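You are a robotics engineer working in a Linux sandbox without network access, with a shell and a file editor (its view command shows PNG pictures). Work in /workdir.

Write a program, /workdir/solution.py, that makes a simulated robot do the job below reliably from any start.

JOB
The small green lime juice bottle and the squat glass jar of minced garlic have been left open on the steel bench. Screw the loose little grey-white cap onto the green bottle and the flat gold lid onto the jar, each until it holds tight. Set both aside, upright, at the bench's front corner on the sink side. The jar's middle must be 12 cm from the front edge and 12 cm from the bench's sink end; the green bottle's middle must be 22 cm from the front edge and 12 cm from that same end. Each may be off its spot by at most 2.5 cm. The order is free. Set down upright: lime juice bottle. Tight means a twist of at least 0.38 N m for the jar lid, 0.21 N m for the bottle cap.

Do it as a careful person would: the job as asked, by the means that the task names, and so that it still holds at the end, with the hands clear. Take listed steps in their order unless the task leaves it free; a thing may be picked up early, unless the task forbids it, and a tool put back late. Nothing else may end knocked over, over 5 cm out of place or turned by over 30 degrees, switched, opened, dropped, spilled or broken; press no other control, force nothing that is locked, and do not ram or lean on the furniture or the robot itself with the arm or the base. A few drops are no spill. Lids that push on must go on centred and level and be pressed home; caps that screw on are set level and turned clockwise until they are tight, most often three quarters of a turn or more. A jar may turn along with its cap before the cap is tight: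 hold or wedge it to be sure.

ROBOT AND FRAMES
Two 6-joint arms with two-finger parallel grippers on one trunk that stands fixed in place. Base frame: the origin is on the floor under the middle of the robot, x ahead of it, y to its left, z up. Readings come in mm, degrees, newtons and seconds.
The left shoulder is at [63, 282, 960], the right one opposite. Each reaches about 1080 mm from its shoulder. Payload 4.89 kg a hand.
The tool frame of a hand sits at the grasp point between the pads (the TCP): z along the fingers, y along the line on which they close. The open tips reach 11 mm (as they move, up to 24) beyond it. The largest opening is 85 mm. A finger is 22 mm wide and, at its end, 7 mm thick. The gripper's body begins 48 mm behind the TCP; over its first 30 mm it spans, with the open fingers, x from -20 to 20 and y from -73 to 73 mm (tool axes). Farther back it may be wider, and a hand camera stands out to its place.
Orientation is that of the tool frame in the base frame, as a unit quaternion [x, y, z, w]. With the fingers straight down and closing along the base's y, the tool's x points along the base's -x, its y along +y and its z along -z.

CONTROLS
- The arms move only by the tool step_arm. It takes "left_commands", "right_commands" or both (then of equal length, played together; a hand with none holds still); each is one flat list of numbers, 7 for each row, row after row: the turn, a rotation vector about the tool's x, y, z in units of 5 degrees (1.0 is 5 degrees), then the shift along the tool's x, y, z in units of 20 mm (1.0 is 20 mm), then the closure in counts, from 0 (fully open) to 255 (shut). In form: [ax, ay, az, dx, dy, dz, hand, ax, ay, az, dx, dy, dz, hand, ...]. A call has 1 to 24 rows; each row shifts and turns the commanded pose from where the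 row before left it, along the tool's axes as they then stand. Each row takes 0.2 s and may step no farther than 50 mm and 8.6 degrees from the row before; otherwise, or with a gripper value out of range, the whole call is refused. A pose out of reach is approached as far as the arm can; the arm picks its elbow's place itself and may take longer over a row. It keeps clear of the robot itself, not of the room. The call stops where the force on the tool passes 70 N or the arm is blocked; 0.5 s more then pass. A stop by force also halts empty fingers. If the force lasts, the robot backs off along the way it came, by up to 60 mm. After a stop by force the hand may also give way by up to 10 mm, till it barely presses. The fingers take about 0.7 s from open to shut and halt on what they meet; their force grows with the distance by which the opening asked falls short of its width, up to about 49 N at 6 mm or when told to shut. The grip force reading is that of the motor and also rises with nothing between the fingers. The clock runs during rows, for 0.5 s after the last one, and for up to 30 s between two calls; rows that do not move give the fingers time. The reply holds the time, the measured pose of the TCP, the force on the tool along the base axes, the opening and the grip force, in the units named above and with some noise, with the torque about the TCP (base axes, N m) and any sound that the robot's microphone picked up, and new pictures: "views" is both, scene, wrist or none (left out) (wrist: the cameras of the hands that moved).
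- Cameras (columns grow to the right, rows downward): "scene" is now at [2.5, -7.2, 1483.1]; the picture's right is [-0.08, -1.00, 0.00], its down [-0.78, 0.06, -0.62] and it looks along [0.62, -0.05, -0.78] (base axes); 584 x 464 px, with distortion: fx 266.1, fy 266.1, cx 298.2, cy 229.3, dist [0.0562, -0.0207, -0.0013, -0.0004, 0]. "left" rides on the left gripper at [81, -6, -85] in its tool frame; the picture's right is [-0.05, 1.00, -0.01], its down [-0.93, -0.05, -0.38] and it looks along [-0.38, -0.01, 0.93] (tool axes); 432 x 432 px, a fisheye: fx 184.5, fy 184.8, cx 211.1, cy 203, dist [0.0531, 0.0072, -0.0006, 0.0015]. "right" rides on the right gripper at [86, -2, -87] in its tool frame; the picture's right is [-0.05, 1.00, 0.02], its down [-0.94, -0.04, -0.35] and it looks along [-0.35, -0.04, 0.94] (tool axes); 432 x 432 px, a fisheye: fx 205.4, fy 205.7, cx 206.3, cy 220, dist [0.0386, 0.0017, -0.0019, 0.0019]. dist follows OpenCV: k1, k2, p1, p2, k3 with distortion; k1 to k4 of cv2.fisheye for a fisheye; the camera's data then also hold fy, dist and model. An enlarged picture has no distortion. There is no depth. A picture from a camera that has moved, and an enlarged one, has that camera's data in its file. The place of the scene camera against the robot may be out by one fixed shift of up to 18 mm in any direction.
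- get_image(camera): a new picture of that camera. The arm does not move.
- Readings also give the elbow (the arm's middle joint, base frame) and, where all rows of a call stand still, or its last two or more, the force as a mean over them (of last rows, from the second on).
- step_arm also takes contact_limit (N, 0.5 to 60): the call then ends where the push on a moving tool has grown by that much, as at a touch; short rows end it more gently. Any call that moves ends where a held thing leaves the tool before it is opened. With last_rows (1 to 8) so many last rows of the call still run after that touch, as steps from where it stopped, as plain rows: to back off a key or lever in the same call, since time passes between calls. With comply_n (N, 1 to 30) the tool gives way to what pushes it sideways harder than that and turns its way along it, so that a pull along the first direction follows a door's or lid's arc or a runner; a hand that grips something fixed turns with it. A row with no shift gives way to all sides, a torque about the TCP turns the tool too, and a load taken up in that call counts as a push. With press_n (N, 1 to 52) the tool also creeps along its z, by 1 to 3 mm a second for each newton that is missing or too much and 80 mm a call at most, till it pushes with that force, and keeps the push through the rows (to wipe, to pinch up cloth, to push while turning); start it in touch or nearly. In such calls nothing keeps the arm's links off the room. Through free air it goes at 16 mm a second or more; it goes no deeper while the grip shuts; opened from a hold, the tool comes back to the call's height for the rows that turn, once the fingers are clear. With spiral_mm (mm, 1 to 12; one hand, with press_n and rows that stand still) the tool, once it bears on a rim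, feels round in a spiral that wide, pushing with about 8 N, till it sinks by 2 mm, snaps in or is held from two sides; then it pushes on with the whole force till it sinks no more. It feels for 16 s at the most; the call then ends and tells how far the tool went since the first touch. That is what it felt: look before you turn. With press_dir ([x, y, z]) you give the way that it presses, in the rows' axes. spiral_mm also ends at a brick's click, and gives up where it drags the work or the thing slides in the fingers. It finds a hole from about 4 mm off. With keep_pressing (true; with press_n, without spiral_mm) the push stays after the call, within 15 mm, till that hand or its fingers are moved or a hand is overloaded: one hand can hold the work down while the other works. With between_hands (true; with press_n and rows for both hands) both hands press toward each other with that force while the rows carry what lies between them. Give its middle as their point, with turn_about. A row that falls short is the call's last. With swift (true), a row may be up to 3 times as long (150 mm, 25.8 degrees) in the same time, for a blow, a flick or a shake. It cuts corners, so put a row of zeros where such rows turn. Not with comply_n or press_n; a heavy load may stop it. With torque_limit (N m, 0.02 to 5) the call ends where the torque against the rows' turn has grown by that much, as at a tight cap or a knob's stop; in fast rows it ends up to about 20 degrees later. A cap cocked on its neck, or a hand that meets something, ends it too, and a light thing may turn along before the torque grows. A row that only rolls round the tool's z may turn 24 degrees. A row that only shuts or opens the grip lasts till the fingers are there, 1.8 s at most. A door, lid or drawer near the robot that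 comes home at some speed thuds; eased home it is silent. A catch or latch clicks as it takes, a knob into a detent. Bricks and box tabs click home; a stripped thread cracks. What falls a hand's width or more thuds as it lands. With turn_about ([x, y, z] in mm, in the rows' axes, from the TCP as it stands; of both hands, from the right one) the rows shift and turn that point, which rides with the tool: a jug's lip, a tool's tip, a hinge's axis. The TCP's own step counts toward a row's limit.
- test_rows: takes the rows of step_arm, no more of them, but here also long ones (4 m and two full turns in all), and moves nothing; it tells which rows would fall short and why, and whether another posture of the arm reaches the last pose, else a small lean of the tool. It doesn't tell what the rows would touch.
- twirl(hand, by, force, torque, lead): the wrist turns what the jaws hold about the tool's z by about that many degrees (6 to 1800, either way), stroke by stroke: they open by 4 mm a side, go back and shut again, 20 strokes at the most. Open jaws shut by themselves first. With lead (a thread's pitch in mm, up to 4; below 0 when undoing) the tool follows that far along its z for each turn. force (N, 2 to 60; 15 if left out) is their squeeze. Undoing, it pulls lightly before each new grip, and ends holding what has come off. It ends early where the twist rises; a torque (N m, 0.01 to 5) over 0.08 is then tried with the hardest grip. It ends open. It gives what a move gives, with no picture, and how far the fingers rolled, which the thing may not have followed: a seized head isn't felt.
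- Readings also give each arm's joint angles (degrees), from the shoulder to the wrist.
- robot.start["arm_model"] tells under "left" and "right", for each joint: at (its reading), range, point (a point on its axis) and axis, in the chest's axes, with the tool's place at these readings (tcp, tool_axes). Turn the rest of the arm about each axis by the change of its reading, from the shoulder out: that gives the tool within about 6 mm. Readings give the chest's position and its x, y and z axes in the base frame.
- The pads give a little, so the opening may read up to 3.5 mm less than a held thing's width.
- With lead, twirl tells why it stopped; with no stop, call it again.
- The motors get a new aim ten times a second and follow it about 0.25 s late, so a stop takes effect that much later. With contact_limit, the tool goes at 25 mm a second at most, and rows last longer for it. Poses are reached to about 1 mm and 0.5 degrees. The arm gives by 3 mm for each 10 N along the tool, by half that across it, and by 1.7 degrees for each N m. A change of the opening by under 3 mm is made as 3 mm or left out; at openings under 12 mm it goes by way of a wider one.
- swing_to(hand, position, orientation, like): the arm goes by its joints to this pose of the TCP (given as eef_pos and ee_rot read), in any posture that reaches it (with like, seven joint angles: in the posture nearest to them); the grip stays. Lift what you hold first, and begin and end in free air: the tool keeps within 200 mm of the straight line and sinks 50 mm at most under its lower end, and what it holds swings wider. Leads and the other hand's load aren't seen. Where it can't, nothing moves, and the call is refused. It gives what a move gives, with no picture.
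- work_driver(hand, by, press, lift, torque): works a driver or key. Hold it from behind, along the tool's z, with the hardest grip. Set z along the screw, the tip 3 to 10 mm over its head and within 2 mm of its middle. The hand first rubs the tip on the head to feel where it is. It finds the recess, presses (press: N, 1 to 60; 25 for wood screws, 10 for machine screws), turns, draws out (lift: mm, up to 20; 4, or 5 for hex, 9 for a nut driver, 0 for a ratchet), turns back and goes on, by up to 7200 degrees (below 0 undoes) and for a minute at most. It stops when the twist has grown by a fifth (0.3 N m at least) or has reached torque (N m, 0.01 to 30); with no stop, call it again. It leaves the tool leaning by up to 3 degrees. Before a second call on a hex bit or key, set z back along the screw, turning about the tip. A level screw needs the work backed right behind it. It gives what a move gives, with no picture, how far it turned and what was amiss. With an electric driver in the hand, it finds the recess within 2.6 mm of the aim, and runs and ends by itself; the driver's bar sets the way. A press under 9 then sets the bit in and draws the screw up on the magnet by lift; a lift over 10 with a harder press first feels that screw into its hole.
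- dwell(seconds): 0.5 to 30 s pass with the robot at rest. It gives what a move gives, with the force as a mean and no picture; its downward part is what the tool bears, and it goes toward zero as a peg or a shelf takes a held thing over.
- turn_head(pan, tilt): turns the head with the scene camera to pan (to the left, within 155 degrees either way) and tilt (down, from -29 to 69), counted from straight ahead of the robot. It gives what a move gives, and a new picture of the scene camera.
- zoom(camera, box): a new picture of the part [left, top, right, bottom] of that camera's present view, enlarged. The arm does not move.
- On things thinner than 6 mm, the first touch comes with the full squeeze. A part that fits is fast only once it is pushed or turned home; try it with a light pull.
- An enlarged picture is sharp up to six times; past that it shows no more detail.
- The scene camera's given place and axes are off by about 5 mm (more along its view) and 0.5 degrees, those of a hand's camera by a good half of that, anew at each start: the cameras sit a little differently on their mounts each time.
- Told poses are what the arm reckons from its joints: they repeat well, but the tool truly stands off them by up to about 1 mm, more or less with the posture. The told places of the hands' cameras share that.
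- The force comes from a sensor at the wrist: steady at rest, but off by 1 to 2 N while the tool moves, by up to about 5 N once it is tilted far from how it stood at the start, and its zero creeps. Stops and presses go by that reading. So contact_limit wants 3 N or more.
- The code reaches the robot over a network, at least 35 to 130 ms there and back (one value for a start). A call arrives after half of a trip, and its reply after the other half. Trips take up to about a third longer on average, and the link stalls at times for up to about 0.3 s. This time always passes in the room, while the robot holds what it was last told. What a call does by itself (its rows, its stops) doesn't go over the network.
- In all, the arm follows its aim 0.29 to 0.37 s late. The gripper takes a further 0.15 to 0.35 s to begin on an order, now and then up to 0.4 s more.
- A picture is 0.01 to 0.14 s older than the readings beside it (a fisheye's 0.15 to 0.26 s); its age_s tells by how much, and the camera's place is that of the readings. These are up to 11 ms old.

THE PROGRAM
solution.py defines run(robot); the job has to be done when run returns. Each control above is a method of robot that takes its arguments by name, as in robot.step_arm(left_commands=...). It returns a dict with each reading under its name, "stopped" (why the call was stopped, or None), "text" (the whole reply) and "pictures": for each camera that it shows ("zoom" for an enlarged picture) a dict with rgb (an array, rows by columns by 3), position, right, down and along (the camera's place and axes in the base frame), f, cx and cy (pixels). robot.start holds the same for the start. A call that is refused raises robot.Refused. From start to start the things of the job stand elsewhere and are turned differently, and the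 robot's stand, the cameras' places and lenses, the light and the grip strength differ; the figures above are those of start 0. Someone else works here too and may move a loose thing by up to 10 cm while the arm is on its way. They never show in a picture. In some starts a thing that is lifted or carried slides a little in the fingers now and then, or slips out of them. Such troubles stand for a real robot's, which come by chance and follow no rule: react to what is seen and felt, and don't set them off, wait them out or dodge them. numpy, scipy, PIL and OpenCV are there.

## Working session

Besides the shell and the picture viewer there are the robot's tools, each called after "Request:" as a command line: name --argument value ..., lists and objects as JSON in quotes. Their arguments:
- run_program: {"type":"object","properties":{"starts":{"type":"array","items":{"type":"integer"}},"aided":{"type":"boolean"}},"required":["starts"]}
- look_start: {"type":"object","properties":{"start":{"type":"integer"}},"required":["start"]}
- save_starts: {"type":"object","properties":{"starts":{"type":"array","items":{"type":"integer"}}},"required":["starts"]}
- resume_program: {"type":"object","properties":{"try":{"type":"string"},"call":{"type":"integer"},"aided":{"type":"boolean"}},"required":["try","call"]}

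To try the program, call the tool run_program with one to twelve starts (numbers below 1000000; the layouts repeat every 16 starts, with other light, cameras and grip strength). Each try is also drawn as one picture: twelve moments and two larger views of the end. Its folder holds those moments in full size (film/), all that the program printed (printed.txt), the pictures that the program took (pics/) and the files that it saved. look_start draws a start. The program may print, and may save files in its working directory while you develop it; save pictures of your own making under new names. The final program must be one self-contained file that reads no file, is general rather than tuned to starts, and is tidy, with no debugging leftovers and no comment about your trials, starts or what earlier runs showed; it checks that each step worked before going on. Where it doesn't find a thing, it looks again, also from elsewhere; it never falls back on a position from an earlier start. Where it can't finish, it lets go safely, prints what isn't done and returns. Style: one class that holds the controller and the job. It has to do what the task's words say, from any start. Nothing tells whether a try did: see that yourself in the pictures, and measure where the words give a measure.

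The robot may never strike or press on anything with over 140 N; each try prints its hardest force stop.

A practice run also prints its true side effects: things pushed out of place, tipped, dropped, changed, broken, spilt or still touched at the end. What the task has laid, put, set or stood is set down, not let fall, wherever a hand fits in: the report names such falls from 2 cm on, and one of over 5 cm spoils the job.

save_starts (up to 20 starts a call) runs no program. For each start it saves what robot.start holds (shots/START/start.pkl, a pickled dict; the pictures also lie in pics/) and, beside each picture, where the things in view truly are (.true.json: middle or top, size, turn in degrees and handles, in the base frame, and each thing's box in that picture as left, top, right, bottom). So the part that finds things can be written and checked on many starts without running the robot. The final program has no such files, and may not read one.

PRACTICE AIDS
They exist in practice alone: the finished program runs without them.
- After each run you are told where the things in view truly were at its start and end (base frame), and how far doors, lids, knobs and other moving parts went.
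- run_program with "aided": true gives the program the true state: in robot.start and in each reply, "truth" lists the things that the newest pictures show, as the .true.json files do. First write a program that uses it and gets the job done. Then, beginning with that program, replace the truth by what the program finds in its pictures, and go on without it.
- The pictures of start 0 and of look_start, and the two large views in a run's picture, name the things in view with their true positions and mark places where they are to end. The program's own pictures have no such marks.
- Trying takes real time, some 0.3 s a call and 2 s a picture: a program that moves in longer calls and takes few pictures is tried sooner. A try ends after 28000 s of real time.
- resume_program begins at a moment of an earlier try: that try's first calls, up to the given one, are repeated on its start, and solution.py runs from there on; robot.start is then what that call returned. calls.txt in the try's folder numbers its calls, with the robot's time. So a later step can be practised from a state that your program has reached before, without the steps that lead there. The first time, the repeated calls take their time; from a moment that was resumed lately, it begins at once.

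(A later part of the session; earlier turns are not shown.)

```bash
            band = np.maximum(1 - np.abs(np.hypot(x, y) - radius / cell), 0)
            kernel = band / band.sum() * spin
            scores.append(sum(cv2.filter2D(np.float32(part(view["edges"])), -1, part(kernel),
                                           borderType=cv2.BORDER_CONSTANT) for part in (np.real, np.imag)))
        return np.max(scores, axis=0), radii[np.argmax(scores, axis=0)]

    @staticmethod
    def disc_mean(view, values, outer, inner=-1):
        reach = int(outer / view["cell"]) + 1
        radius = np.hypot(*np.mgrid[-reach:reach + 1, -reach:reach + 1]) * view["cell"]
        disc = np.float32((radius > inner) & (radius <= outer))
        return cv2.filter2D(np.float32(values * view["seen"]), -1, disc / disc.sum(), borderType=cv2.BORDER_CONSTANT)

    @staticmethod
    def project(camera, points):
        """The pixels at which a camera sees points."""
        x, y, z = ((points - camera["position"]) @ camera[axis] for axis in ("right", "down", "along"))
        off_axis = np.hypot(x, y) + 1e-9
        if camera.get("model") == "fisheye":
            angle = np.arctan2(off_axis, z)
            scale = angle * np.polyval([*camera["dist"][::-1], 1], angle ** 2) / off_axis
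        else:
            scale = 1 / np.maximum(z, 1e-3)
            if camera.get("model") == "radial":
                scale = scale * np.polyval([*camera["dist"][1::-1], 1], (off_axis * scale) ** 2)
        return np.stack([camera["f"] * scale * x + camera["cx"],
                         camera.get("fy", camera["f"]) * scale * y + camera["cy"]], axis=-1)

    # ------------------------------------------------------------------ moving

    def call(self, control, **arguments):
        reply = getattr(self.robot, control)(**arguments)
        self.now.update(reply)
        return reply

    def play(self, hand, rows, **options):
        """Play rows of turn and shift along the tool's axes. Return why they stopped, if they did."""
        closure = 255 * (1 - self.jaws[hand] / OPEN)
        for first in range(0, len(rows), 24):
            flat = [float(value) for turn, shift in rows[first:first + 24]
                    for value in (*np.divide(turn, 5), *np.divide(shift, 20), closure)]
            if self.call("step_arm", **{f"{hand}_commands": flat}, **options)["stopped"]:
                break
        return self.now["stopped"]

    def glide(self, hand, position, turn=None, pace=45, **options):
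        """Go straight to a pose, by `pace` a row. Return why the arm stopped short, if it did."""
        start, first = self.aim[hand]
        position, turn = np.array(position, float), first if turn is None else turn
        # The yaw is counted from the arm's own direction, so the wrist never turns through its limit.
        ahead = self.azimuth(hand, start[:2]), self.azimuth(hand, position[:2])
        yaw = (ahead[1] + self.wrap(self.yaw_of(turn) - ahead[1])
               - ahead[0] - self.wrap(self.yaw_of(first) - ahead[0]))
        tilt = Rotation.from_matrix(first).inv() * Rotation.from_euler("z", -yaw, True) * Rotation.from_matrix(turn)
        angle = abs(yaw) + np.degrees(tilt.magnitude())
        count = int(max(np.linalg.norm(position - start) / pace, angle / 8.4)) + 1
        turns = [Rotation.from_euler("z", share * yaw, True) * Rotation.from_matrix(first)
                 * Rotation.from_rotvec(share * tilt.as_rotvec()) for share in np.linspace(0, 1, count + 1)]
        rows = [((before.inv() * after).as_rotvec(degrees=True), before.inv().apply(position - start) / count)
                for before, after in zip(turns, turns[1:])]
        stopped = self.play(hand, rows, **options)
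        if stopped:
            way = position - start
            position = start + way * ((self.pose(hand)[0] - start) @ way) / max(way @ way, 1e-9)
        self.track(hand, position, turn)
        self.require(hand not in self.load or self.width(hand) > 8, "the load slipped out of the fingers")
        return stopped

    def track(self, hand, position, turn):
        """Note the commanded pose, drawn toward the measured one so that the two cannot drift apart."""
        measured, measured_turn = self.pose(hand)
        shift, twist = measured - position, Rotation.from_matrix(turn.T @ measured_turn).as_rotvec()
        share = 0.25 if np.linalg.norm(shift) < 2.5 and np.degrees(np.linalg.norm(twist)) < 1.5 else 1
        self.aim[hand] = position + share * shift, turn @ Rotation.from_rotvec(share * twist).as_matrix()

    def move(self, hand, position, turn=None, pace=45):
        """Go to a pose through free air, and check that the hand got there."""
        for _ in range(2):
            stopped = self.glide(hand, position, turn, pace)
            self.require(not stopped, stopped)
            if np.linalg.norm(self.pose(hand)[0] - position) < 3:
                return
        raise RuntimeError(f"the {hand} hand fell short of its goal")

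    def lower(self, hand, z, pace=2.5, force=4):
        """Go down to z or to a touch. Tell whether there was a touch."""
        return bool(self.glide(hand, [*self.aim[hand][0][:2], z], pace=pace, contact_limit=force))

    def feel_height(self, hand, lowest):
        """Go down until the fingertips touch, and return the height of what they touch."""
        self.require(self.lower(hand, lowest, pace=2), "the fingers felt nothing")
        position, turn = self.pose(hand)
        return position[2] + turn[2, 2] * self.tip_length(self.width(hand)) - 11 * abs(turn[2, 0])

    def rise(self, hand, by):
        self.move(hand, self.aim[hand][0] + [0, 0, by], pace=15)

    def rise_clear(self, hand):
        position, turn = self.aim[hand]
        if position[2] < self.bench + TRAVEL - 5:
            above = np.r_[position[:2], self.bench + TRAVEL]
            if not self.in_reach(hand, above, turn):
                self.rise(hand, min(55, above[2] - position[2]))
            self.move(hand, self.within_reach(hand, above, turn), pace=30)

    def park(self, hand):
        rest = self.arm[hand]["base"] * [1, 1.15, 1] + [370, 0, 270]
        if np.linalg.norm(self.pose(hand)[0] - rest) > 10:
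            self.rise_clear(hand)
            self.jaws[hand] = OPEN
            self.move(hand, rest, self.downward(0))

    def roll(self, hand, angle, pace, lead=0, **options):
        """Turn clockwise about the fingers' axis, following a thread's lead."""
        self.play(hand, [((0, 0, pace), (0, 0, lead * pace / 360))] * round(angle / pace), **options)
        self.aim[hand] = self.pose(hand)

    def set_jaws(self, hand, opening):
        if opening != self.jaws[hand]:
            self.jaws[hand] = opening
            self.play(hand, [(np.zeros(3), np.zeros(3))])

    def close_on(self, hand, name):
        self.set_jaws(hand, SHUT)
        self.require(abs(self.width(hand) / (2 * RADIUS[name]) - 1) < 0.2, f"the fingers did not close on the {name}")

    def twist(self, hand):
        """The steady twist about the vertical that the hand bears."""
        return self.call("dwell", seconds=0.5)[f"{hand}_ft_torque"][2]

    # ------------------------------------------------------------------ the arms' geometry

    def pose(self, hand):
        return np.array(self.now[f"{hand}_eef_pos"], float), Rotation.from_quat(self.now[f"{hand}_ee_rot"]).as_matrix()

    def width(self, hand):
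        return self.now[f"{hand}_grip_width"]

    def arm_sizes(self, hand):
        model = self.robot.start["arm_model"][hand]
        base, shoulder, _, elbow, wrist, knuckle, flange = np.array(model["point"])
        hinge, roll = np.array(model["axis"])[[1, 6]]
        return {"base": base + self.robot.start["chest position"],
                "length": np.linalg.norm(np.cross(elbow - shoulder, hinge)) + np.linalg.norm(wrist - elbow),
                "offset": (knuckle - base) @ hinge,
                "link": np.linalg.norm(np.cross(flange - knuckle, roll)),
                "tool": abs((model["tcp"] - knuckle) @ roll)}

    def in_reach(self, hand, position, turn):
        """Whether the arm gets to a pose with its elbow still a little bent."""
        arm = self.arm[hand]
        wrist = position - arm["tool"] * turn[:, 2] - arm["base"]
        heading = np.arctan2(wrist[1], wrist[0]) - np.arcsin(np.clip(arm["offset"] / np.hypot(*wrist[:2]), -1, 1))
        hinge = np.array([-np.sin(heading), np.cos(heading), 0])
        link = np.cross(turn[:, 2], hinge)
        span = wrist - arm["offset"] * hinge - arm["link"] * link / np.linalg.norm(link)
        return np.linalg.norm(span) < arm["length"] - 8

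    def within_reach(self, hand, position, turn):
        """The position, drawn in toward the shoulder as far as the arm needs."""
        position = np.array(position, float)
        while not self.in_reach(hand, position, turn) and self.distance(hand, position[:2]) > 400:
            position[:2] += 0.005 * (self.arm[hand]["base"][:2] - position[:2])
        return position

    def handy(self, hand, place):
        """Whether the hand can look at a place and work there with its fingers straight down."""
        return self.in_reach(hand, [*place, self.bench + TRAVEL], self.downward(0))

    def distance(self, hand, place):
        return np.linalg.norm(place - self.arm[hand]["base"][:2])

    def nearer_hand(self, place):
        return min(HANDS, key=lambda hand: self.distance(hand, place))

    def azimuth(self, hand, place):
        return np.degrees(np.arctan2(*(place - self.arm[hand]["base"][:2])[::-1]))

    @staticmethod
    def downward(yaw):
        """Fingers straight down; at yaw 0 they close along y and the camera is on the robot's side."""
        return Rotation.from_euler("z", yaw, degrees=True).as_matrix() @ np.diag([-1.0, 1.0, -1.0])

    @staticmethod
    def yaw_of(turn):
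        return np.degrees(np.arctan2(-turn[0, 1], turn[1, 1]))

    @staticmethod
    def wrap(angle):
        return (angle + 180) % 360 - 180

    @staticmethod
    def tip_length(opening):
        """How far the fingertips reach beyond the tool's point."""
        return np.interp(opening, (10, 24, 35, 44, 54, 64, 75, 85), (24, 23.7, 22.6, 21.5, 19.8, 17.6, 14.4, 10.6))

    @staticmethod
    def require(condition, trouble):
        if not condition:
            raise RuntimeError(trouble)


def run(robot):
    CapJob(robot).run()
E
cat > tools/off.py <<'E'
import sys,pickle,numpy as np,time,glob,json
sys.path.insert(0,'/workdir'); sys.path.insert(0,'/workdir/tools')
import core
from core import *
N={'lid':'jar lid','jar':'garlic jar','bottle':'lime juice bottle','cap':'bottle cap'}
def job(T):
    j=CapJob.__new__(CapJob); t=T['packing bench']; a=np.radians(t['yaw']); u=np.array([np.cos(a),np.sin(a)]); v=np.array([-u[1],u[0]]); k=t['size'][0]/1600
    j.corner=np.array(t['top'][:2])+u*(t['size'][0]/2+20*k)-v*(t['size'][1]/2+20*k); j.bench_axes=np.array([v,-u]); j.bench=t['top'][2]; j.cap_level={}; j.place={}
    return j
def ld(d,n): return pickle.load(open(f'{d}/{n}.pkl','rb'))
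def two(j,c,rad=35):
    s,v=j.last; near=np.linalg.norm(v['xy']-c,axis=-1)<rad
    return s[near].max(), (s[~near].max() if (~near).any() else 0)
E
cat > /tmp/a.py <<'E'
import sys; sys.path.insert(0,'tools')
from off import *
np.set_printoptions(precision=0,suppress=True)
for s in range(11):
    d=f'runs/009_start{s}'; T=ld(d,'cap_c')['T']; j=job(T); tiles=[ld(d,f'tile{i}')['pic'] for i in range(3)]
    t=time.time(); c,ax=j.find_corner(tiles,(700,-100),(330,520)); c2,ax2=j.find_corner([ld(d,'corner')['pic']],j.corner+np.array([110,110])@j.bench_axes,250)
    line=f'{s} {c-j.corner} {c2-j.corner} {np.degrees(ax2[0,1]-j.bench_axes[0,1]):.1f} {time.time()-t:.1f}s\n'
    for k,n in N.items():
        c=np.array(T[n]['centre'][:2])
        f=j.detect(tiles,k,j.on_bench(200,60),(240,600),1.0,afar=True); line+=f'   {k:6s} %.2f/%.2f'%two(j,c,45)+f' {f and f[0]-c}'
        for x in 'ab':
            f=j.detect([ld(d,k+'_'+x)['pic']],k,c,120,.6); line+=f' |{x} %.2f/%.2f'%two(j,c)+f' {f and f[0]-c}'
        f=j.detect([ld(d,k+'_c')['pic']],k,c,12,.6,afar=True); line+=f' |c %.2f'%two(j,c)[0]+f' {f and f[0]-c}\n'
    print(line,end='')
E
python3 /tmp/a.py
```

```text
0 [ 15. -11.] [12.  4.] 0.0 1.6s
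   lid    0.44/0.10 [ 11. -10.] |a 0.56/0.00 [ 4. -3.] |b 0.51/0.27 [-5.  3.] |c 0.54 [3. 3.]
   jar    1.11/1.10 [ -0. -10.] |a 1.16/0.81 [ 3. -2.] |b 1.25/0.84 [-2.  1.] |c 1.23 [-2.  4.]
   bottle 0.92/0.57 [14. -6.] |a 0.98/0.00 [1. 1.] |b 0.98/0.00 [-2.  1.] |c 0.90 [-2.  3.]
   cap    0.53/0.20 [15. -3.] |a 0.71/0.11 [2. 1.] |b 0.65/0.01 [-3.  0.] |c 0.68 [-2.  2.]
1 [-3. -8.] [4. 1.] -0.0 1.5s
   lid    0.33/0.09 None |a 0.46/0.19 [-0. -0.] |b 0.46/0.16 [0. 1.] |c 0.50 [1. 1.]
   jar    1.09/1.00 [-22.  -6.] |a 1.25/1.22 [ 1. -1.] |b 1.18/1.24 [-23. -85.] |c 1.18 [-1. -1.]
   bottle 0.90/0.49 [-2. -6.] |a 0.98/0.00 [6. 3.] |b 0.99/0.00 [-5. -1.] |c 0.88 [-1.  4.]
   cap    0.50/0.19 [-2. -6.] |a 0.67/0.13 [5. 3.] |b 0.59/0.07 [-4. -2.] |c 0.69 [-1.  4.]
2 [ 8. 19.] [5. 6.] 0.0 1.5s
   lid    0.42/0.11 [12. 20.] |a 0.69/0.00 [ 2. -2.] |b 0.67/0.00 [-1. -1.] |c 0.57 [ 0. -1.]
   jar    1.12/1.13 [   3. -211.] |a 1.19/0.14 [ 1. -4.] |b 1.22/0.09 [1. 4.] |c 1.23 [-1.  2.]
   bottle 0.85/0.61 [12. 27.] |a 0.95/0.00 [ 2. -3.] |b 0.94/0.00 [-1.  3.] |c 0.80 [1. 1.]
   cap    0.42/0.21 [10. 27.] |a 0.50/0.13 [ 3. -4.] |b 0.53/0.03 [-1.  3.] |c 0.55 [1. 1.]
3 [ 1. -6.] [-3.  3.] -0.5 1.5s
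   lid    0.48/0.00 [11. -8.] |a 0.57/0.00 [-5. -2.] |b 0.56/0.00 [3. 0.] |c 0.57 [-2. -3.]
   jar    0.95/1.16 [-135. -276.] |a 1.24/0.16 [ 5. -2.] |b 1.21/0.14 [-1.  1.] |c 1.25 [1. 2.]
   bottle 0.92/0.42 [ 8. -4.] |a 0.98/0.00 [ 2. -1.] |b 0.99/0.00 [-3.  0.] |c 0.89 [-0.  2.]
   cap    0.40/0.17 [ 9. -3.] |a 0.75/0.21 [ 3. -0.] |b 0.65/0.11 [-2. -0.] |c 0.73 [0. 2.]
4 [ -7. -19.] [6. 1.] -0.0 1.6s
   lid    0.53/0.27 [ -3. -12.] |a 0.70/0.00 [-2. -6.] |b 0.71/0.00 [0. 3.] |c 0.63 [ 4. -2.]
   jar    1.07/0.85 [-9. -9.] |a 1.21/0.13 [ 2. -2.] |b 1.24/0.17 [1. 4.] |c 1.19 [ 4. -2.]
   bottle 0.89/0.53 [-3. -5.] |a 0.97/0.00 [-0. -1.] |b 0.98/0.00 [1. 3.] |c 0.89 [1. 0.]
   cap    0.55/0.16 [-4. -5.] |a 0.64/0.10 [ 1. -2.] |b 0.58/0.13 [1. 2.] |c 0.69 [ 3. -0.]/workdir/core.py:631: RuntimeWarning: invalid value encountered in divide
  return ndimage.uniform_filter1d(votes / np.maximum(counts, 0.5 * counts.max()), 2)
Traceback (most recent call last):
  File "/tmp/a.py", line 6, in <module>
    t=time.time(); c,ax=j.find_corner(tiles,(700,-100),(330,520)); c2,ax2=j.find_corner([ld(d,'corner')['pic']],j.corner+np.array([110,110])@j.bench_axes,250)
                        ~~~~~~~~~~~~~^^^^^^^^^^^^^^^^^^^^^^^^^^^^
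  File "/workdir/core.py", line 643, in find_corner
    end = innermost(lines(angle + np.pi / 2, (depth > 10) & (depth < 300) & (points[:, 1] < -40)))
  File "/workdir/core.py", line 634, in innermost
    self.require(strength.max() > 0.2, "the bench's edge was not seen")
    ~~~~~~~~~~~~^^^^^^^^^^^^^^^^^^^^^^^^^^^^^^^^^^^^^^^^^^^^^^^^^^^^^^^
  File "/workdir/core.py", line 886, in require
    raise RuntimeError(trouble)
RuntimeError: the bench's edge was not seen
```

```bash
cd /workdir && cat core.py
```

```text
"""Screw the lid onto the garlic jar and the cap onto the lime juice bottle, and set both aside.

Lengths are in mm, angles in degrees, forces in N and twists in N m. Places are in the base frame.
"""
import cv2
import numpy as np
from scipy import ndimage, optimize
from scipy.spatial.transform import Rotation

HANDS = ("left", "right")
OTHER = {"left": "right", "right": "left"}
CAP_OF = {"jar": "lid", "bottle": "cap"}
TIGHT = {"jar": 0.38, "bottle": 0.21}
GOAL = {"jar": (120, 120), "bottle": (220, 120)}  # from the front edge, from the sink end

# Rough sizes. They guide the search; whatever has to be exact is seen or felt.
RADIUS = {"jar": 32, "bottle": 27, "lid": 27, "cap": 12}
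HEIGHT = {"jar": 47, "bottle": 86, "lid": 10.5, "cap": 23}
SINK = {"jar": 4, "bottle": 8.5}  # how far a centred cap drops over the neck
BERTH = {"jar": 95, "bottle": 112, "lid": 0, "cap": 60}  # room that a laden hand leaves a thing
WORKTOP = (760, 1020)  # the bench's top is sought between these heights

TRAVEL = 160  # height of an empty hand over the bench
LIFT = 18  # height of a carried thing over the bench
HOLD_DEPTH = 70  # this near the front edge, a level hand's camera hangs clear of the bench
OPEN, SHUT = 85.0, 0.0


class CapJob:
    """Drives both arms, finds the things and does the job."""

    def __init__(self, robot):
        self.robot = robot
        self.now = dict(robot.start)
        self.aim = {hand: self.pose(hand) for hand in HANDS}
        self.jaws = dict.fromkeys(HANDS, OPEN)
        self.mount = {hand: self.camera_on_tool(hand) for hand in HANDS}
        self.arm = {hand: self.arm_sizes(hand) for hand in HANDS}
        self.camera_error = {}
        self.scene_error = np.zeros(2)
        self.bench = float(np.mean(WORKTOP))
        self.corner = None
        self.bench_axes = None
        self.place = {}
        self.clutter = {}
        self.cap_level = {}
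        self.load = {}
        self.holder = None
        self.tight = set()
        self.aside = set()

    # ------------------------------------------------------------------ the job

    def run(self):
        if self.attempt(self.find_bench):
            for vessel in CAP_OF:
                if self.attempt(self.put_cap_on, vessel):
                    self.attempt(self.tighten, vessel)
                    self.attempt(self.set_aside, vessel)
            for vessel in sorted(self.aside):
                self.attempt(self.set_aside, vessel)
        self.attempt(self.clear_hands)
        undone = [f"the {v} is not closed tight" for v in CAP_OF if v not in self.tight]
        undone += [f"the {v} is not on its spot" for v in CAP_OF if v not in self.aside]
        print("Not done: " + "; ".join(undone) if undone else "Both are closed tight and set aside.")

    def attempt(self, step, *args, tries=6):
        """Run a step. Where it fails, free the hands, look afresh and begin it again."""
        for count in range(tries):
            try:
                if count:
                    self.clear_hands()
                    if args:
                        self.survey()
                step(*args)
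                return True
            except (RuntimeError, self.robot.Refused) as trouble:
                print(step.__name__, *args, "-", trouble)
        return False

    def find_bench(self):
        """Feel the bench's height and measure its front corner on the sink side."""
        hand = "right"
        self.clear_hands()
        tiles = self.scene_tiles()
        corner, axes = self.find_corner(tiles, (700, -100), (330, 520))
        middle = corner + np.array([150, 150]) @ axes
        pictures = []
        for side in (-90, 90):
            self.camera_over(hand, middle, WORKTOP[1] + 130, self.azimuth(hand, middle) + side)
            pictures.append(self.snap(hand, [*middle, self.bench], 28))
        view = self.plan_view(pictures[1:], middle, self.bench, 170, 1.0)
        room = ndimage.distance_transform_edt(~self.cluttered(view) & view["seen"])
        worth = np.minimum(room, 110) - 0.2 * np.linalg.norm(view["xy"] - middle, axis=-1)
        best = np.unravel_index(worth.argmax(), worth.shape)
        self.require(room[best] > 65, "no bare place on the bench to touch")
        spot = view["xy"][best]
        self.move(hand, [*spot, WORKTOP[1] + 20], self.downward(0))
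        self.require(self.lower(hand, WORKTOP[0], pace=5), "the bench was not felt")
        self.rise(hand, 4)
        self.bench = self.feel_height(hand, self.pose(hand)[0][2] - 12)
        (first, axes), (second, other_axes) = (self.find_corner([p], middle, 250) for p in pictures)
        self.require(np.linalg.norm(first - second) < 30, "the views of the corner disagree")
        axes = axes + other_axes
        self.corner, self.bench_axes = (first + second) / 2, axes / np.linalg.norm(axes[0])
        self.rise_clear(hand)
        self.survey(tiles)

    def put_cap_on(self, vessel):
        """Set the cap on the vessel's neck and run it most of the way down the thread."""
        cap = CAP_OF[vessel]
        hand = self.gather(vessel)
        self.sight(hand, vessel)
        rim = self.feel_rim(hand, vessel)
        self.pinpoint(hand, vessel)
        self.sight(hand, cap)
        self.pinpoint(hand, cap)
        hang = self.grasp(hand, cap)
        position, turn = self.pose(hand)
        offset = np.array([(self.place[cap] - position[:2]) @ turn[:2, 0], 0, hang])
        as_taken = self.cap_in_hand(hand, cap, hang)

        yaw = self.free_side(hand, vessel)
        turn = self.downward(yaw)
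        self.carry(hand, self.place[vessel] - self.camera_offset(hand, vessel, turn), turn)
        self.rise(hand, rim + hang + 7 - self.aim[hand][0][2])
        seen = self.measure(hand, vessel, self.place[vessel])
        self.require(seen is not None, f"the {vessel} is no longer where it was")
        self.place[vessel] = seen + turn[:2, :2] @ self.camera_error[hand, vessel]
        turn = self.downward(self.azimuth(hand, self.place[vessel]) + 100)
        self.move(hand, np.r_[self.place[vessel], rim + 7] - turn @ offset, turn, pace=20)
        slid = np.linalg.norm(self.cap_in_hand(hand, cap, hang) - as_taken)
        self.require(slid < 1.5, f"the {cap} slid in the fingers")

        self.seat(hand, vessel, rim, offset)
        self.roll(hand, 210, 15, press_n=5, torque_limit=0.15)
        self.require(not self.now["stopped"], f"the {cap} does not run on the thread")
        self.cap_level[vessel] = self.pose(hand)[0][2] - self.bench
        del self.place[cap]
        self.let_go(hand)

    def tighten(self, vessel):
        """Hold the vessel with one hand and turn its cap home with the other."""
        cap = CAP_OF[vessel]
        hand = self.nearer_hand(self.whereabouts(vessel))
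        spot = self.holding_spot(vessel)
        if np.linalg.norm(self.sight(hand, vessel) - spot) > 8:
            self.relocate(hand, vessel, spot)
            self.sight(hand, vessel)
        place = self.place[vessel]
        self.require(np.linalg.norm(place - spot) < 12, f"the {vessel} is not where it can be held")
        wound_back = self.downward(self.azimuth(hand, place) + 60)
        self.move(hand, [*place, self.bench + TRAVEL], wound_back)
        self.hold(OTHER[hand], vessel)
        self.set_jaws(hand, 2 * RADIUS[cap] + 16)
        level = self.bench + self.cap_level[vessel]
        self.move(hand, [*place, level + 35])
        self.require(not self.lower(hand, level), f"the fingers met the {cap}'s top")
        for _ in range(3):
            rest = self.twist(hand)
            self.close_on(hand, cap)
            self.roll(hand, 144, 3, lead=3, torque_limit=TIGHT[vessel])
            if self.now["stopped"]:
                break
            self.set_jaws(hand, self.width(hand) + 10)
            self.move(hand, self.aim[hand][0], wound_back)
        borne = 0
        for _ in range(30):
            self.roll(hand, 1.2, 1.2)
            borne = max(borne, self.twist(hand) - rest)
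            if borne > 1.5 * TIGHT[vessel]:
                break
        self.require(borne > 1.1 * TIGHT[vessel], f"the {cap} does not come tight")
        self.tight.add(vessel)
        self.let_go(hand)
        self.end_hold()

    def set_aside(self, vessel):
        """Stand the vessel on its spot, unless it is seen to stand there."""
        goal = self.corner + np.array(GOAL[vessel]) @ self.bench_axes
        hand = self.nearer_hand(goal)
        self.aside.discard(vessel)
        if not self.handy(hand, self.whereabouts(vessel)):
            self.bring_to_middle(vessel)
        if np.linalg.norm(self.sight(hand, vessel) - goal) > 8:
            self.relocate(hand, vessel, goal)
            self.require(np.linalg.norm(self.sight(hand, vessel) - goal) < 8, f"the {vessel} is off its spot")
        self.aside.add(vessel)

    # ------------------------------------------------------------------ parts of the job

    def gather(self, vessel):
        """See that one hand can reach the vessel and its cap, with room to turn. Return that hand."""
        pair = (vessel, CAP_OF[vessel])
        places = [self.whereabouts(name) for name in pair]
        hand = min(HANDS, key=lambda h: max(self.distance(h, place) for place in places))
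        neighbours = [self.place[name] for name in CAP_OF if name != vessel and name in self.place]
        hemmed_in = any(np.linalg.norm(other - places[0]) < 95 for other in neighbours)
        for name, place in zip(pair, places):
            if not self.handy(hand, place) or (name == vessel and hemmed_in):
                self.bring_to_middle(name)
        return hand

    def bring_to_middle(self, name):
        """Move a thing to a free place that both hands can reach."""
        hand = self.nearer_hand(self.place[name])
        self.sight(hand, name)
        spots = [self.on_bench(depth, y) for depth in (100, 130, 160) for y in range(-100, 101, 20)]
        spots = [spot for spot in spots if all(self.handy(h, spot) for h in HANDS)]
        self.require(spots, "no place that both hands can reach")
        spot = max(spots, key=lambda s: min(self.room_at(s, name), 150) - 0.1 * abs(s[1]))
        self.relocate(hand, name, spot)

    def holding_spot(self, vessel):
        """A free place by the front edge, between the arms."""
        spots = [self.on_bench(HOLD_DEPTH, y) for y in range(-160, 161, 20)]
        spot = max(spots, key=lambda s: min(self.room_at(s, vessel), 150) - 0.1 * abs(s[1]))
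        self.require(self.room_at(spot, vessel) > 105, f"no room to hold the {vessel}")
        return spot

    def feel_rim(self, hand, vessel):
        """Touch the vessel's rim with the fingertips and return its height."""
        place, expected = self.place[vessel], self.bench + HEIGHT[vessel]
        self.set_jaws(hand, 2 * RADIUS[CAP_OF[vessel]] - 17)
        self.move(hand, [*place, self.bench + TRAVEL], self.grip_turn(hand, vessel, expected))
        self.move(hand, [*place, expected + 42])
        rim = self.feel_height(hand, expected + 8)
        self.rise_clear(hand)
        return rim

    def seat(self, hand, vessel, rim, offset):
        """Lower the cap where the neck most likely is, again and again, until it drops over it."""
        turn = self.aim[hand][1]
        on_rim = np.r_[self.place[vessel], rim] - turn @ offset
        cell, play = 0.2, 0.75
        grid = np.moveaxis(np.mgrid[-4:4:cell, -4:4:cell], 0, -1)
        chance = (1 + np.sum(grid ** 2, axis=-1) / 0.5) ** -2
        for _ in range(24):
            odds = ndimage.gaussian_filter(chance, 0.5 / cell)
            trial = grid[np.unravel_index(odds.argmax(), odds.shape)]
            self.move(hand, on_rim + np.r_[trial, 3], turn)
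            self.require(self.lower(hand, on_rim[2] - SINK[vessel] - 4, pace=1.2, force=3), "the neck was not felt")
            reached = self.pose(hand)[0] - on_rim
            if reached[2] < -0.6 * SINK[vessel]:
                self.place[vessel] = self.place[vessel] + reached[:2]
                return
            chance[np.linalg.norm(grid - reached[:2], axis=-1) < play] *= 0.1
            self.rise(hand, 3 - reached[2])
        raise RuntimeError(f"the {CAP_OF[vessel]} does not drop over the neck")

    def hold(self, hand, vessel):
        """Take the vessel's body from the front, the hand nearly level and its camera underneath."""
        goal, way_in, turn = self.holding_poses(hand, self.place[vessel])
        self.holder = hand, way_in
        for position in way_in:
            self.move(hand, position, turn)
        self.confirm(OTHER[hand], vessel)
        self.require(not self.glide(hand, goal, pace=5, contact_limit=6), "the holding hand met something")
        self.close_on(hand, vessel)

    def holding_poses(self, hand, place):
        inward, up = np.r_[self.bench_axes[0], 0], np.array([0, 0, 1.0])
        dip = np.radians(10)
        along, camera = np.cos(dip) * inward - np.sin(dip) * up, -np.sin(dip) * inward - np.cos(dip) * up
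        goal = np.r_[place, self.bench + 21]
        aside = np.array([0, np.sign(self.arm[hand]["base"][1]), 0])
        way_in = [goal - 80 * inward + 140 * up + 170 * aside, goal - 70 * inward + 10 * up]
        return goal, way_in, np.column_stack([camera, np.cross(along, camera), along])

    def end_hold(self):
        hand, way_in = self.holder
        self.set_jaws(hand, OPEN)
        if self.pose(hand)[0][2] < way_in[0][2] - 10:
            for position in reversed(way_in):
                self.move(hand, position, pace=25)
        self.holder = None
        self.park(hand)

    def relocate(self, hand, name, spot):
        """Pick up a thing that has just been sighted and set it down on the spot."""
        self.grasp(hand, name)
        turn = self.aim[hand][1]
        ahead = np.degrees(np.arctan2(*self.bench_axes[0][::-1]))
        yaw = min(ahead + np.arange(-60, 61, 15),
                  key=lambda y: self.crowding(name, spot, self.downward(y)) + 0.01 * abs(y - ahead))
        swivel = Rotation.from_euler("z", yaw - self.yaw_of(turn), degrees=True).as_matrix()
        self.carry(hand, spot, swivel @ turn)
        self.put_down(hand)

    def grasp(self, hand, name):
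        """Grip a standing thing from above. Return how far under the tool's point its foot is."""
        place = self.place[name]
        part = "cap" if name == "bottle" and name in self.cap_level else name
        level = {"jar": 30, "bottle": self.cap_level.get("bottle", 48), "lid": 21, "cap": 26.5}[name]
        opening = min(OPEN, 2 * RADIUS[part] + 20)
        turn = self.grip_turn(hand, name, self.bench + level)
        place = place - 12 * turn[:2, 2]
        self.set_jaws(hand, opening)
        self.move(hand, self.within_reach(hand, [*place, self.bench + TRAVEL], turn), turn)
        self.move(hand, [*place, self.bench + self.height_of(name) + 42])
        self.confirm(hand, name)
        ground = self.bench
        if name in CAP_OF:
            self.require(not self.lower(hand, ground + level, pace=5), f"the fingers met the {name}'s top")
< truncated lines 306-608 >
...(radius - 3, radius + 3, 0.15)
        spokes = np.exp(1j * np.linspace(0, 2 * np.pi, 180, endpoint=False))
        circles = radii[:, None] * spokes

        def profile(centre):
            x, y = (centre - view["xy"][0, 0])[:, None, None] + np.array([circles.real, circles.imag])
            slope = ndimage.map_coordinates(view["slope"], [x / 0.2, y / 0.2], order=1)
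            return np.mean(np.maximum((slope / spokes ** 2).real, 0) ** 0.35, axis=1)

        start = middle + np.array([[0, 0], [0.4, 0], [0, 0.4]])
        centre = optimize.minimize(lambda c: -np.sum(profile(c) ** 4) ** 0.25, middle, method="Nelder-Mead",
                                   options={"initial_simplex": start, "xatol": 0.01}).x
        return np.r_[centre, radii[profile(centre).argmax()]]

    def find_corner(self, pictures, middle, scope):
        """The bench's front corner at the sink, and the directions inward from its two edges."""
        view = self.plan_view(pictures, middle, self.bench, scope, 1.0)
        points, edges = view["xy"][view["seen"]] - middle, view["edges"][view["seen"]]

        def lines(angle, chosen):
            normal = np.array([np.cos(angle), np.sin(angle)])
            index = np.rint(points[chosen] @ normal + 1000).astype(int)
            votes = np.bincount(index, (edges[chosen] * np.exp(-2j * angle)).real, 2000)
            counts = np.bincount(index, minlength=2000)
            return ndimage.uniform_filter1d(votes / np.maximum(counts, 0.5 * counts.max()), 2)

        def innermost(strength):
            self.require(strength.max() > 0.2, "the bench's edge was not seen")
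            peaks = (strength == ndimage.maximum_filter1d(strength, 9)) & (strength > 0.5 * strength.max())
            return np.flatnonzero(peaks)[-1] - 1000.5

        beside = points[:, 1] > -100
        angle = max(np.radians(np.arange(-15, 15, 0.25)), key=lambda a: lines(a, beside).max())
        axes = np.array([[np.cos(angle), np.sin(angle)], [-np.sin(angle), np.cos(angle)]])
        front = innermost(lines(angle, beside))
        depth = points @ axes[0] - front
        end = innermost(lines(angle + np.pi / 2, (depth > 10) & (depth < 300) & (points[:, 1] < -40)))
        return middle + np.array([front, end]) @ axes, axes

    def plan_view(self, pictures, middle, z, scope, cell):
        """Redraw pictures as a map of the level z, with its tints against the steel and its sharp edges."""
        sides = [np.arange(-half, half, cell) + centre for centre, half in zip(middle, np.broadcast_to(scope, 2))]
        xy = np.dstack(np.meshgrid(*sides, indexing="ij"))
        total, weights = 0, 0
        for picture in pictures:
            pixels = self.project(picture, np.dstack([xy, np.full(xy.shape[:2], z)])).astype(np.float32)
            border = np.minimum(pixels, np.subtract(picture["rgb"].shape[1::-1], 1) - pixels).min(axis=-1)
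            weight = np.maximum(border, 1e-6)[..., None]
            total = total + weight * cv2.remap(picture["rgb"].astype(np.float32), pixels, None,
                                               cv2.INTER_LINEAR, borderMode=cv2.BORDER_REPLICATE)
            weights = weights + weight
        light = np.log(total / weights + 12).astype(np.float32)
        seen = weights[..., 0] > 3
        self.require(seen.any(), "the place is out of view")
        fine = max(0.9, 0.45 / cell)
        smooth = cv2.GaussianBlur(light, (0, 0), fine)
        tint = smooth @ np.array([[1, 0.5], [-1, 0.5], [0, -1]], np.float32)
        steel = tint[seen]
        steel = steel[steel[:, 1] < np.percentile(steel[:, 1], 20) + 0.12]
        detail = smooth - cv2.GaussianBlur(light, (0, 0), 5 * fine)
        slope = np.mean((np.gradient(detail, axis=0) + 1j * np.gradient(detail, axis=1)) ** 2, axis=-1) * fine ** 2
        grain = max(10 * np.median(np.abs(slope[seen])), 0.008 ** 2)
        return {"xy": xy, "cell": cell, "seen": seen, "tint": tint - np.median(steel, axis=0),
                "slope": slope * seen, "edges": slope / (np.abs(slope) + grain) * seen}

    @staticmethod
    def cluttered(view):
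        sharp = ndimage.uniform_filter(np.abs(view["edges"]), 3) > 0.6
        return (sharp | (np.linalg.norm(view["tint"], axis=-1) > 0.25)) & view["seen"]

    @staticmethod
    def rings(view, smallest, largest):
        """For each cell, how much of the best circle round it is an edge, and that circle's radius."""
        cell = view["cell"]
        reach = int(largest / cell) + 3
        x, y = np.mgrid[-reach:reach + 1, -reach:reach + 1]
        spin = np.exp(2j * np.arctan2(y, x))
        radii = np.arange(smallest, largest, cell)
        scores = []
        for radius in radii:
            band = np.maximum(1 - np.abs(np.hypot(x, y) - radius / cell), 0)
            kernel = band / band.sum() * spin
            scores.append(sum(cv2.filter2D(np.float32(part(view["edges"])), -1, part(kernel),
                                           borderType=cv2.BORDER_CONSTANT) for part in (np.real, np.imag)))
        return np.max(scores, axis=0), radii[np.argmax(scores, axis=0)]

    @staticmethod
    def disc_mean(view, values, outer, inner=-1):
        reach = int(outer / view["cell"]) + 1
        radius = np.hypot(*np.mgrid[-reach:reach + 1, -reach:reach + 1]) * view["cell"]
        disc = np.float32((radius > inner) & (radius <= outer))
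        return cv2.filter2D(np.float32(values * view["seen"]), -1, disc / disc.sum(), borderType=cv2.BORDER_CONSTANT)

    @staticmethod
    def project(camera, points):
        """The pixels at which a camera sees points."""
        x, y, z = ((points - camera["position"]) @ camera[axis] for axis in ("right", "down", "along"))
        off_axis = np.hypot(x, y) + 1e-9
        if camera.get("model") == "fisheye":
            angle = np.arctan2(off_axis, z)
            scale = angle * np.polyval([*camera["dist"][::-1], 1], angle ** 2) / off_axis
        else:
            scale = 1 / np.maximum(z, 1e-3)
            if camera.get("model") == "radial":
                scale = scale * np.polyval([*camera["dist"][1::-1], 1], (off_axis * scale) ** 2)
        return np.stack([camera["f"] * scale * x + camera["cx"],
                         camera.get("fy", camera["f"]) * scale * y + camera["cy"]], axis=-1)

    # ------------------------------------------------------------------ moving

    def call(self, control, **arguments):
        reply = getattr(self.robot, control)(**arguments)
        self.now.update(reply)
        return reply

    def play(self, hand, rows, **options):
        """Play rows of turn and shift along the tool's axes. Return why they stopped, if they did."""
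        closure = 255 * (1 - self.jaws[hand] / OPEN)
        for first in range(0, len(rows), 24):
            flat = [float(value) for turn, shift in rows[first:first + 24]
                    for value in (*np.divide(turn, 5), *np.divide(shift, 20), closure)]
            if self.call("step_arm", **{f"{hand}_commands": flat}, **options)["stopped"]:
                break
        return self.now["stopped"]

    def glide(self, hand, position, turn=None, pace=45, **options):
        """Go straight to a pose, by `pace` a row. Return why the arm stopped short, if it did."""
        start, first = self.aim[hand]
        position, turn = np.array(position, float), first if turn is None else turn
        # The yaw is counted from the arm's own direction, so the wrist never turns through its limit.
        ahead = self.azimuth(hand, start[:2]), self.azimuth(hand, position[:2])
        yaw = (ahead[1] + self.wrap(self.yaw_of(turn) - ahead[1])
               - ahead[0] - self.wrap(self.yaw_of(first) - ahead[0]))
        tilt = Rotation.from_matrix(first).inv() * Rotation.from_euler("z", -yaw, True) * Rotation.from_matrix(turn)
        angle = abs(yaw) + np.degrees(tilt.magnitude())
        count = int(max(np.linalg.norm(position - start) / pace, angle / 8.4)) + 1
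        turns = [Rotation.from_euler("z", share * yaw, True) * Rotation.from_matrix(first)
                 * Rotation.from_rotvec(share * tilt.as_rotvec()) for share in np.linspace(0, 1, count + 1)]
        rows = [((before.inv() * after).as_rotvec(degrees=True), before.inv().apply(position - start) / count)
                for before, after in zip(turns, turns[1:])]
        stopped = self.play(hand, rows, **options)
        if stopped:
            way = position - start
            position = start + way * ((self.pose(hand)[0] - start) @ way) / max(way @ way, 1e-9)
        self.track(hand, position, turn)
        self.require(hand not in self.load or self.width(hand) > 8, "the load slipped out of the fingers")
        return stopped

    def track(self, hand, position, turn):
        """Note the commanded pose, drawn toward the measured one so that the two cannot drift apart."""
        measured, measured_turn = self.pose(hand)
        shift, twist = measured - position, Rotation.from_matrix(turn.T @ measured_turn).as_rotvec()
        share = 0.25 if np.linalg.norm(shift) < 2.5 and np.degrees(np.linalg.norm(twist)) < 1.5 else 1
        self.aim[hand] = position + share * shift, turn @ Rotation.from_rotvec(share * twist).as_matrix()

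    def move(self, hand, position, turn=None, pace=45):
        """Go to a pose through free air, and check that the hand got there."""
        for _ in range(2):
            stopped = self.glide(hand, position, turn, pace)
            self.require(not stopped, stopped)
            if np.linalg.norm(self.pose(hand)[0] - position) < 3:
                return
        raise RuntimeError(f"the {hand} hand fell short of its goal")

    def lower(self, hand, z, pace=2.5, force=4):
        """Go down to z or to a touch. Tell whether there was a touch."""
        return bool(self.glide(hand, [*self.aim[hand][0][:2], z], pace=pace, contact_limit=force))

    def feel_height(self, hand, lowest):
        """Go down until the fingertips touch, and return the height of what they touch."""
        self.require(self.lower(hand, lowest, pace=2), "the fingers felt nothing")
        position, turn = self.pose(hand)
        return position[2] + turn[2, 2] * self.tip_length(self.width(hand)) - 11 * abs(turn[2, 0])

    def rise(self, hand, by):
        self.move(hand, self.aim[hand][0] + [0, 0, by], pace=15)

    def rise_clear(self, hand):
        position, turn = self.aim[hand]
        if position[2] < self.bench + TRAVEL - 5:
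            above = np.r_[position[:2], self.bench + TRAVEL]
            if not self.in_reach(hand, above, turn):
                self.rise(hand, min(55, above[2] - position[2]))
            self.move(hand, self.within_reach(hand, above, turn), pace=30)

    def park(self, hand):
        rest = self.arm[hand]["base"] * [1, 1.15, 1] + [370, 0, 270]
        if np.linalg.norm(self.pose(hand)[0] - rest) > 10:
            self.rise_clear(hand)
            self.jaws[hand] = OPEN
            self.move(hand, rest, self.downward(0))

    def roll(self, hand, angle, pace, lead=0, **options):
        """Turn clockwise about the fingers' axis, following a thread's lead."""
        self.play(hand, [((0, 0, pace), (0, 0, lead * pace / 360))] * round(angle / pace), **options)
        self.aim[hand] = self.pose(hand)

    def set_jaws(self, hand, opening):
        if opening != self.jaws[hand]:
            self.jaws[hand] = opening
            self.play(hand, [(np.zeros(3), np.zeros(3))])

    def close_on(self, hand, name):
        self.set_jaws(hand, SHUT)
        self.require(abs(self.width(hand) / (2 * RADIUS[name]) - 1) < 0.2, f"the fingers did not close on the {name}")

    def twist(self, hand):
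        """The steady twist about the vertical that the hand bears."""
        return self.call("dwell", seconds=0.5)[f"{hand}_ft_torque"][2]

    # ------------------------------------------------------------------ the arms' geometry

    def pose(self, hand):
        return np.array(self.now[f"{hand}_eef_pos"], float), Rotation.from_quat(self.now[f"{hand}_ee_rot"]).as_matrix()

    def width(self, hand):
        return self.now[f"{hand}_grip_width"]

    def arm_sizes(self, hand):
        model = self.robot.start["arm_model"][hand]
        base, shoulder, _, elbow, wrist, knuckle, flange = np.array(model["point"])
        hinge, roll = np.array(model["axis"])[[1, 6]]
        return {"base": base + self.robot.start["chest position"],
                "length": np.linalg.norm(np.cross(elbow - shoulder, hinge)) + np.linalg.norm(wrist - elbow),
                "offset": (knuckle - base) @ hinge,
                "link": np.linalg.norm(np.cross(flange - knuckle, roll)),
                "tool": abs((model["tcp"] - knuckle) @ roll)}

    def in_reach(self, hand, position, turn):
        """Whether the arm gets to a pose with its elbow still a little bent."""
        arm = self.arm[hand]
        wrist = position - arm["tool"] * turn[:, 2] - arm["base"]
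        heading = np.arctan2(wrist[1], wrist[0]) - np.arcsin(np.clip(arm["offset"] / np.hypot(*wrist[:2]), -1, 1))
        hinge = np.array([-np.sin(heading), np.cos(heading), 0])
        link = np.cross(turn[:, 2], hinge)
        span = wrist - arm["offset"] * hinge - arm["link"] * link / np.linalg.norm(link)
        return np.linalg.norm(span) < arm["length"] - 8

    def within_reach(self, hand, position, turn):
        """The position, drawn in toward the shoulder as far as the arm needs."""
        position = np.array(position, float)
        while not self.in_reach(hand, position, turn) and self.distance(hand, position[:2]) > 400:
            position[:2] += 0.005 * (self.arm[hand]["base"][:2] - position[:2])
        return position

    def handy(self, hand, place):
        """Whether the hand can look at a place and work there with its fingers straight down."""
        return self.in_reach(hand, [*place, self.bench + TRAVEL], self.downward(0))

    def distance(self, hand, place):
        return np.linalg.norm(place - self.arm[hand]["base"][:2])

    def nearer_hand(self, place):
        return min(HANDS, key=lambda hand: self.distance(hand, place))

    def azimuth(self, hand, place):
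        return np.degrees(np.arctan2(*(place - self.arm[hand]["base"][:2])[::-1]))

    @staticmethod
    def downward(yaw):
        """Fingers straight down; at yaw 0 they close along y and the camera is on the robot's side."""
        return Rotation.from_euler("z", yaw, degrees=True).as_matrix() @ np.diag([-1.0, 1.0, -1.0])

    @staticmethod
    def yaw_of(turn):
        return np.degrees(np.arctan2(-turn[0, 1], turn[1, 1]))

    @staticmethod
    def wrap(angle):
        return (angle + 180) % 360 - 180

    @staticmethod
    def tip_length(opening):
        """How far the fingertips reach beyond the tool's point."""
        return np.interp(opening, (10, 24, 35, 44, 54, 64, 75, 85), (24, 23.7, 22.6, 21.5, 19.8, 17.6, 14.4, 10.6))

    @staticmethod
    def require(condition, trouble):
        if not condition:
            raise RuntimeError(trouble)


def run(robot):
    CapJob(robot).run()
```

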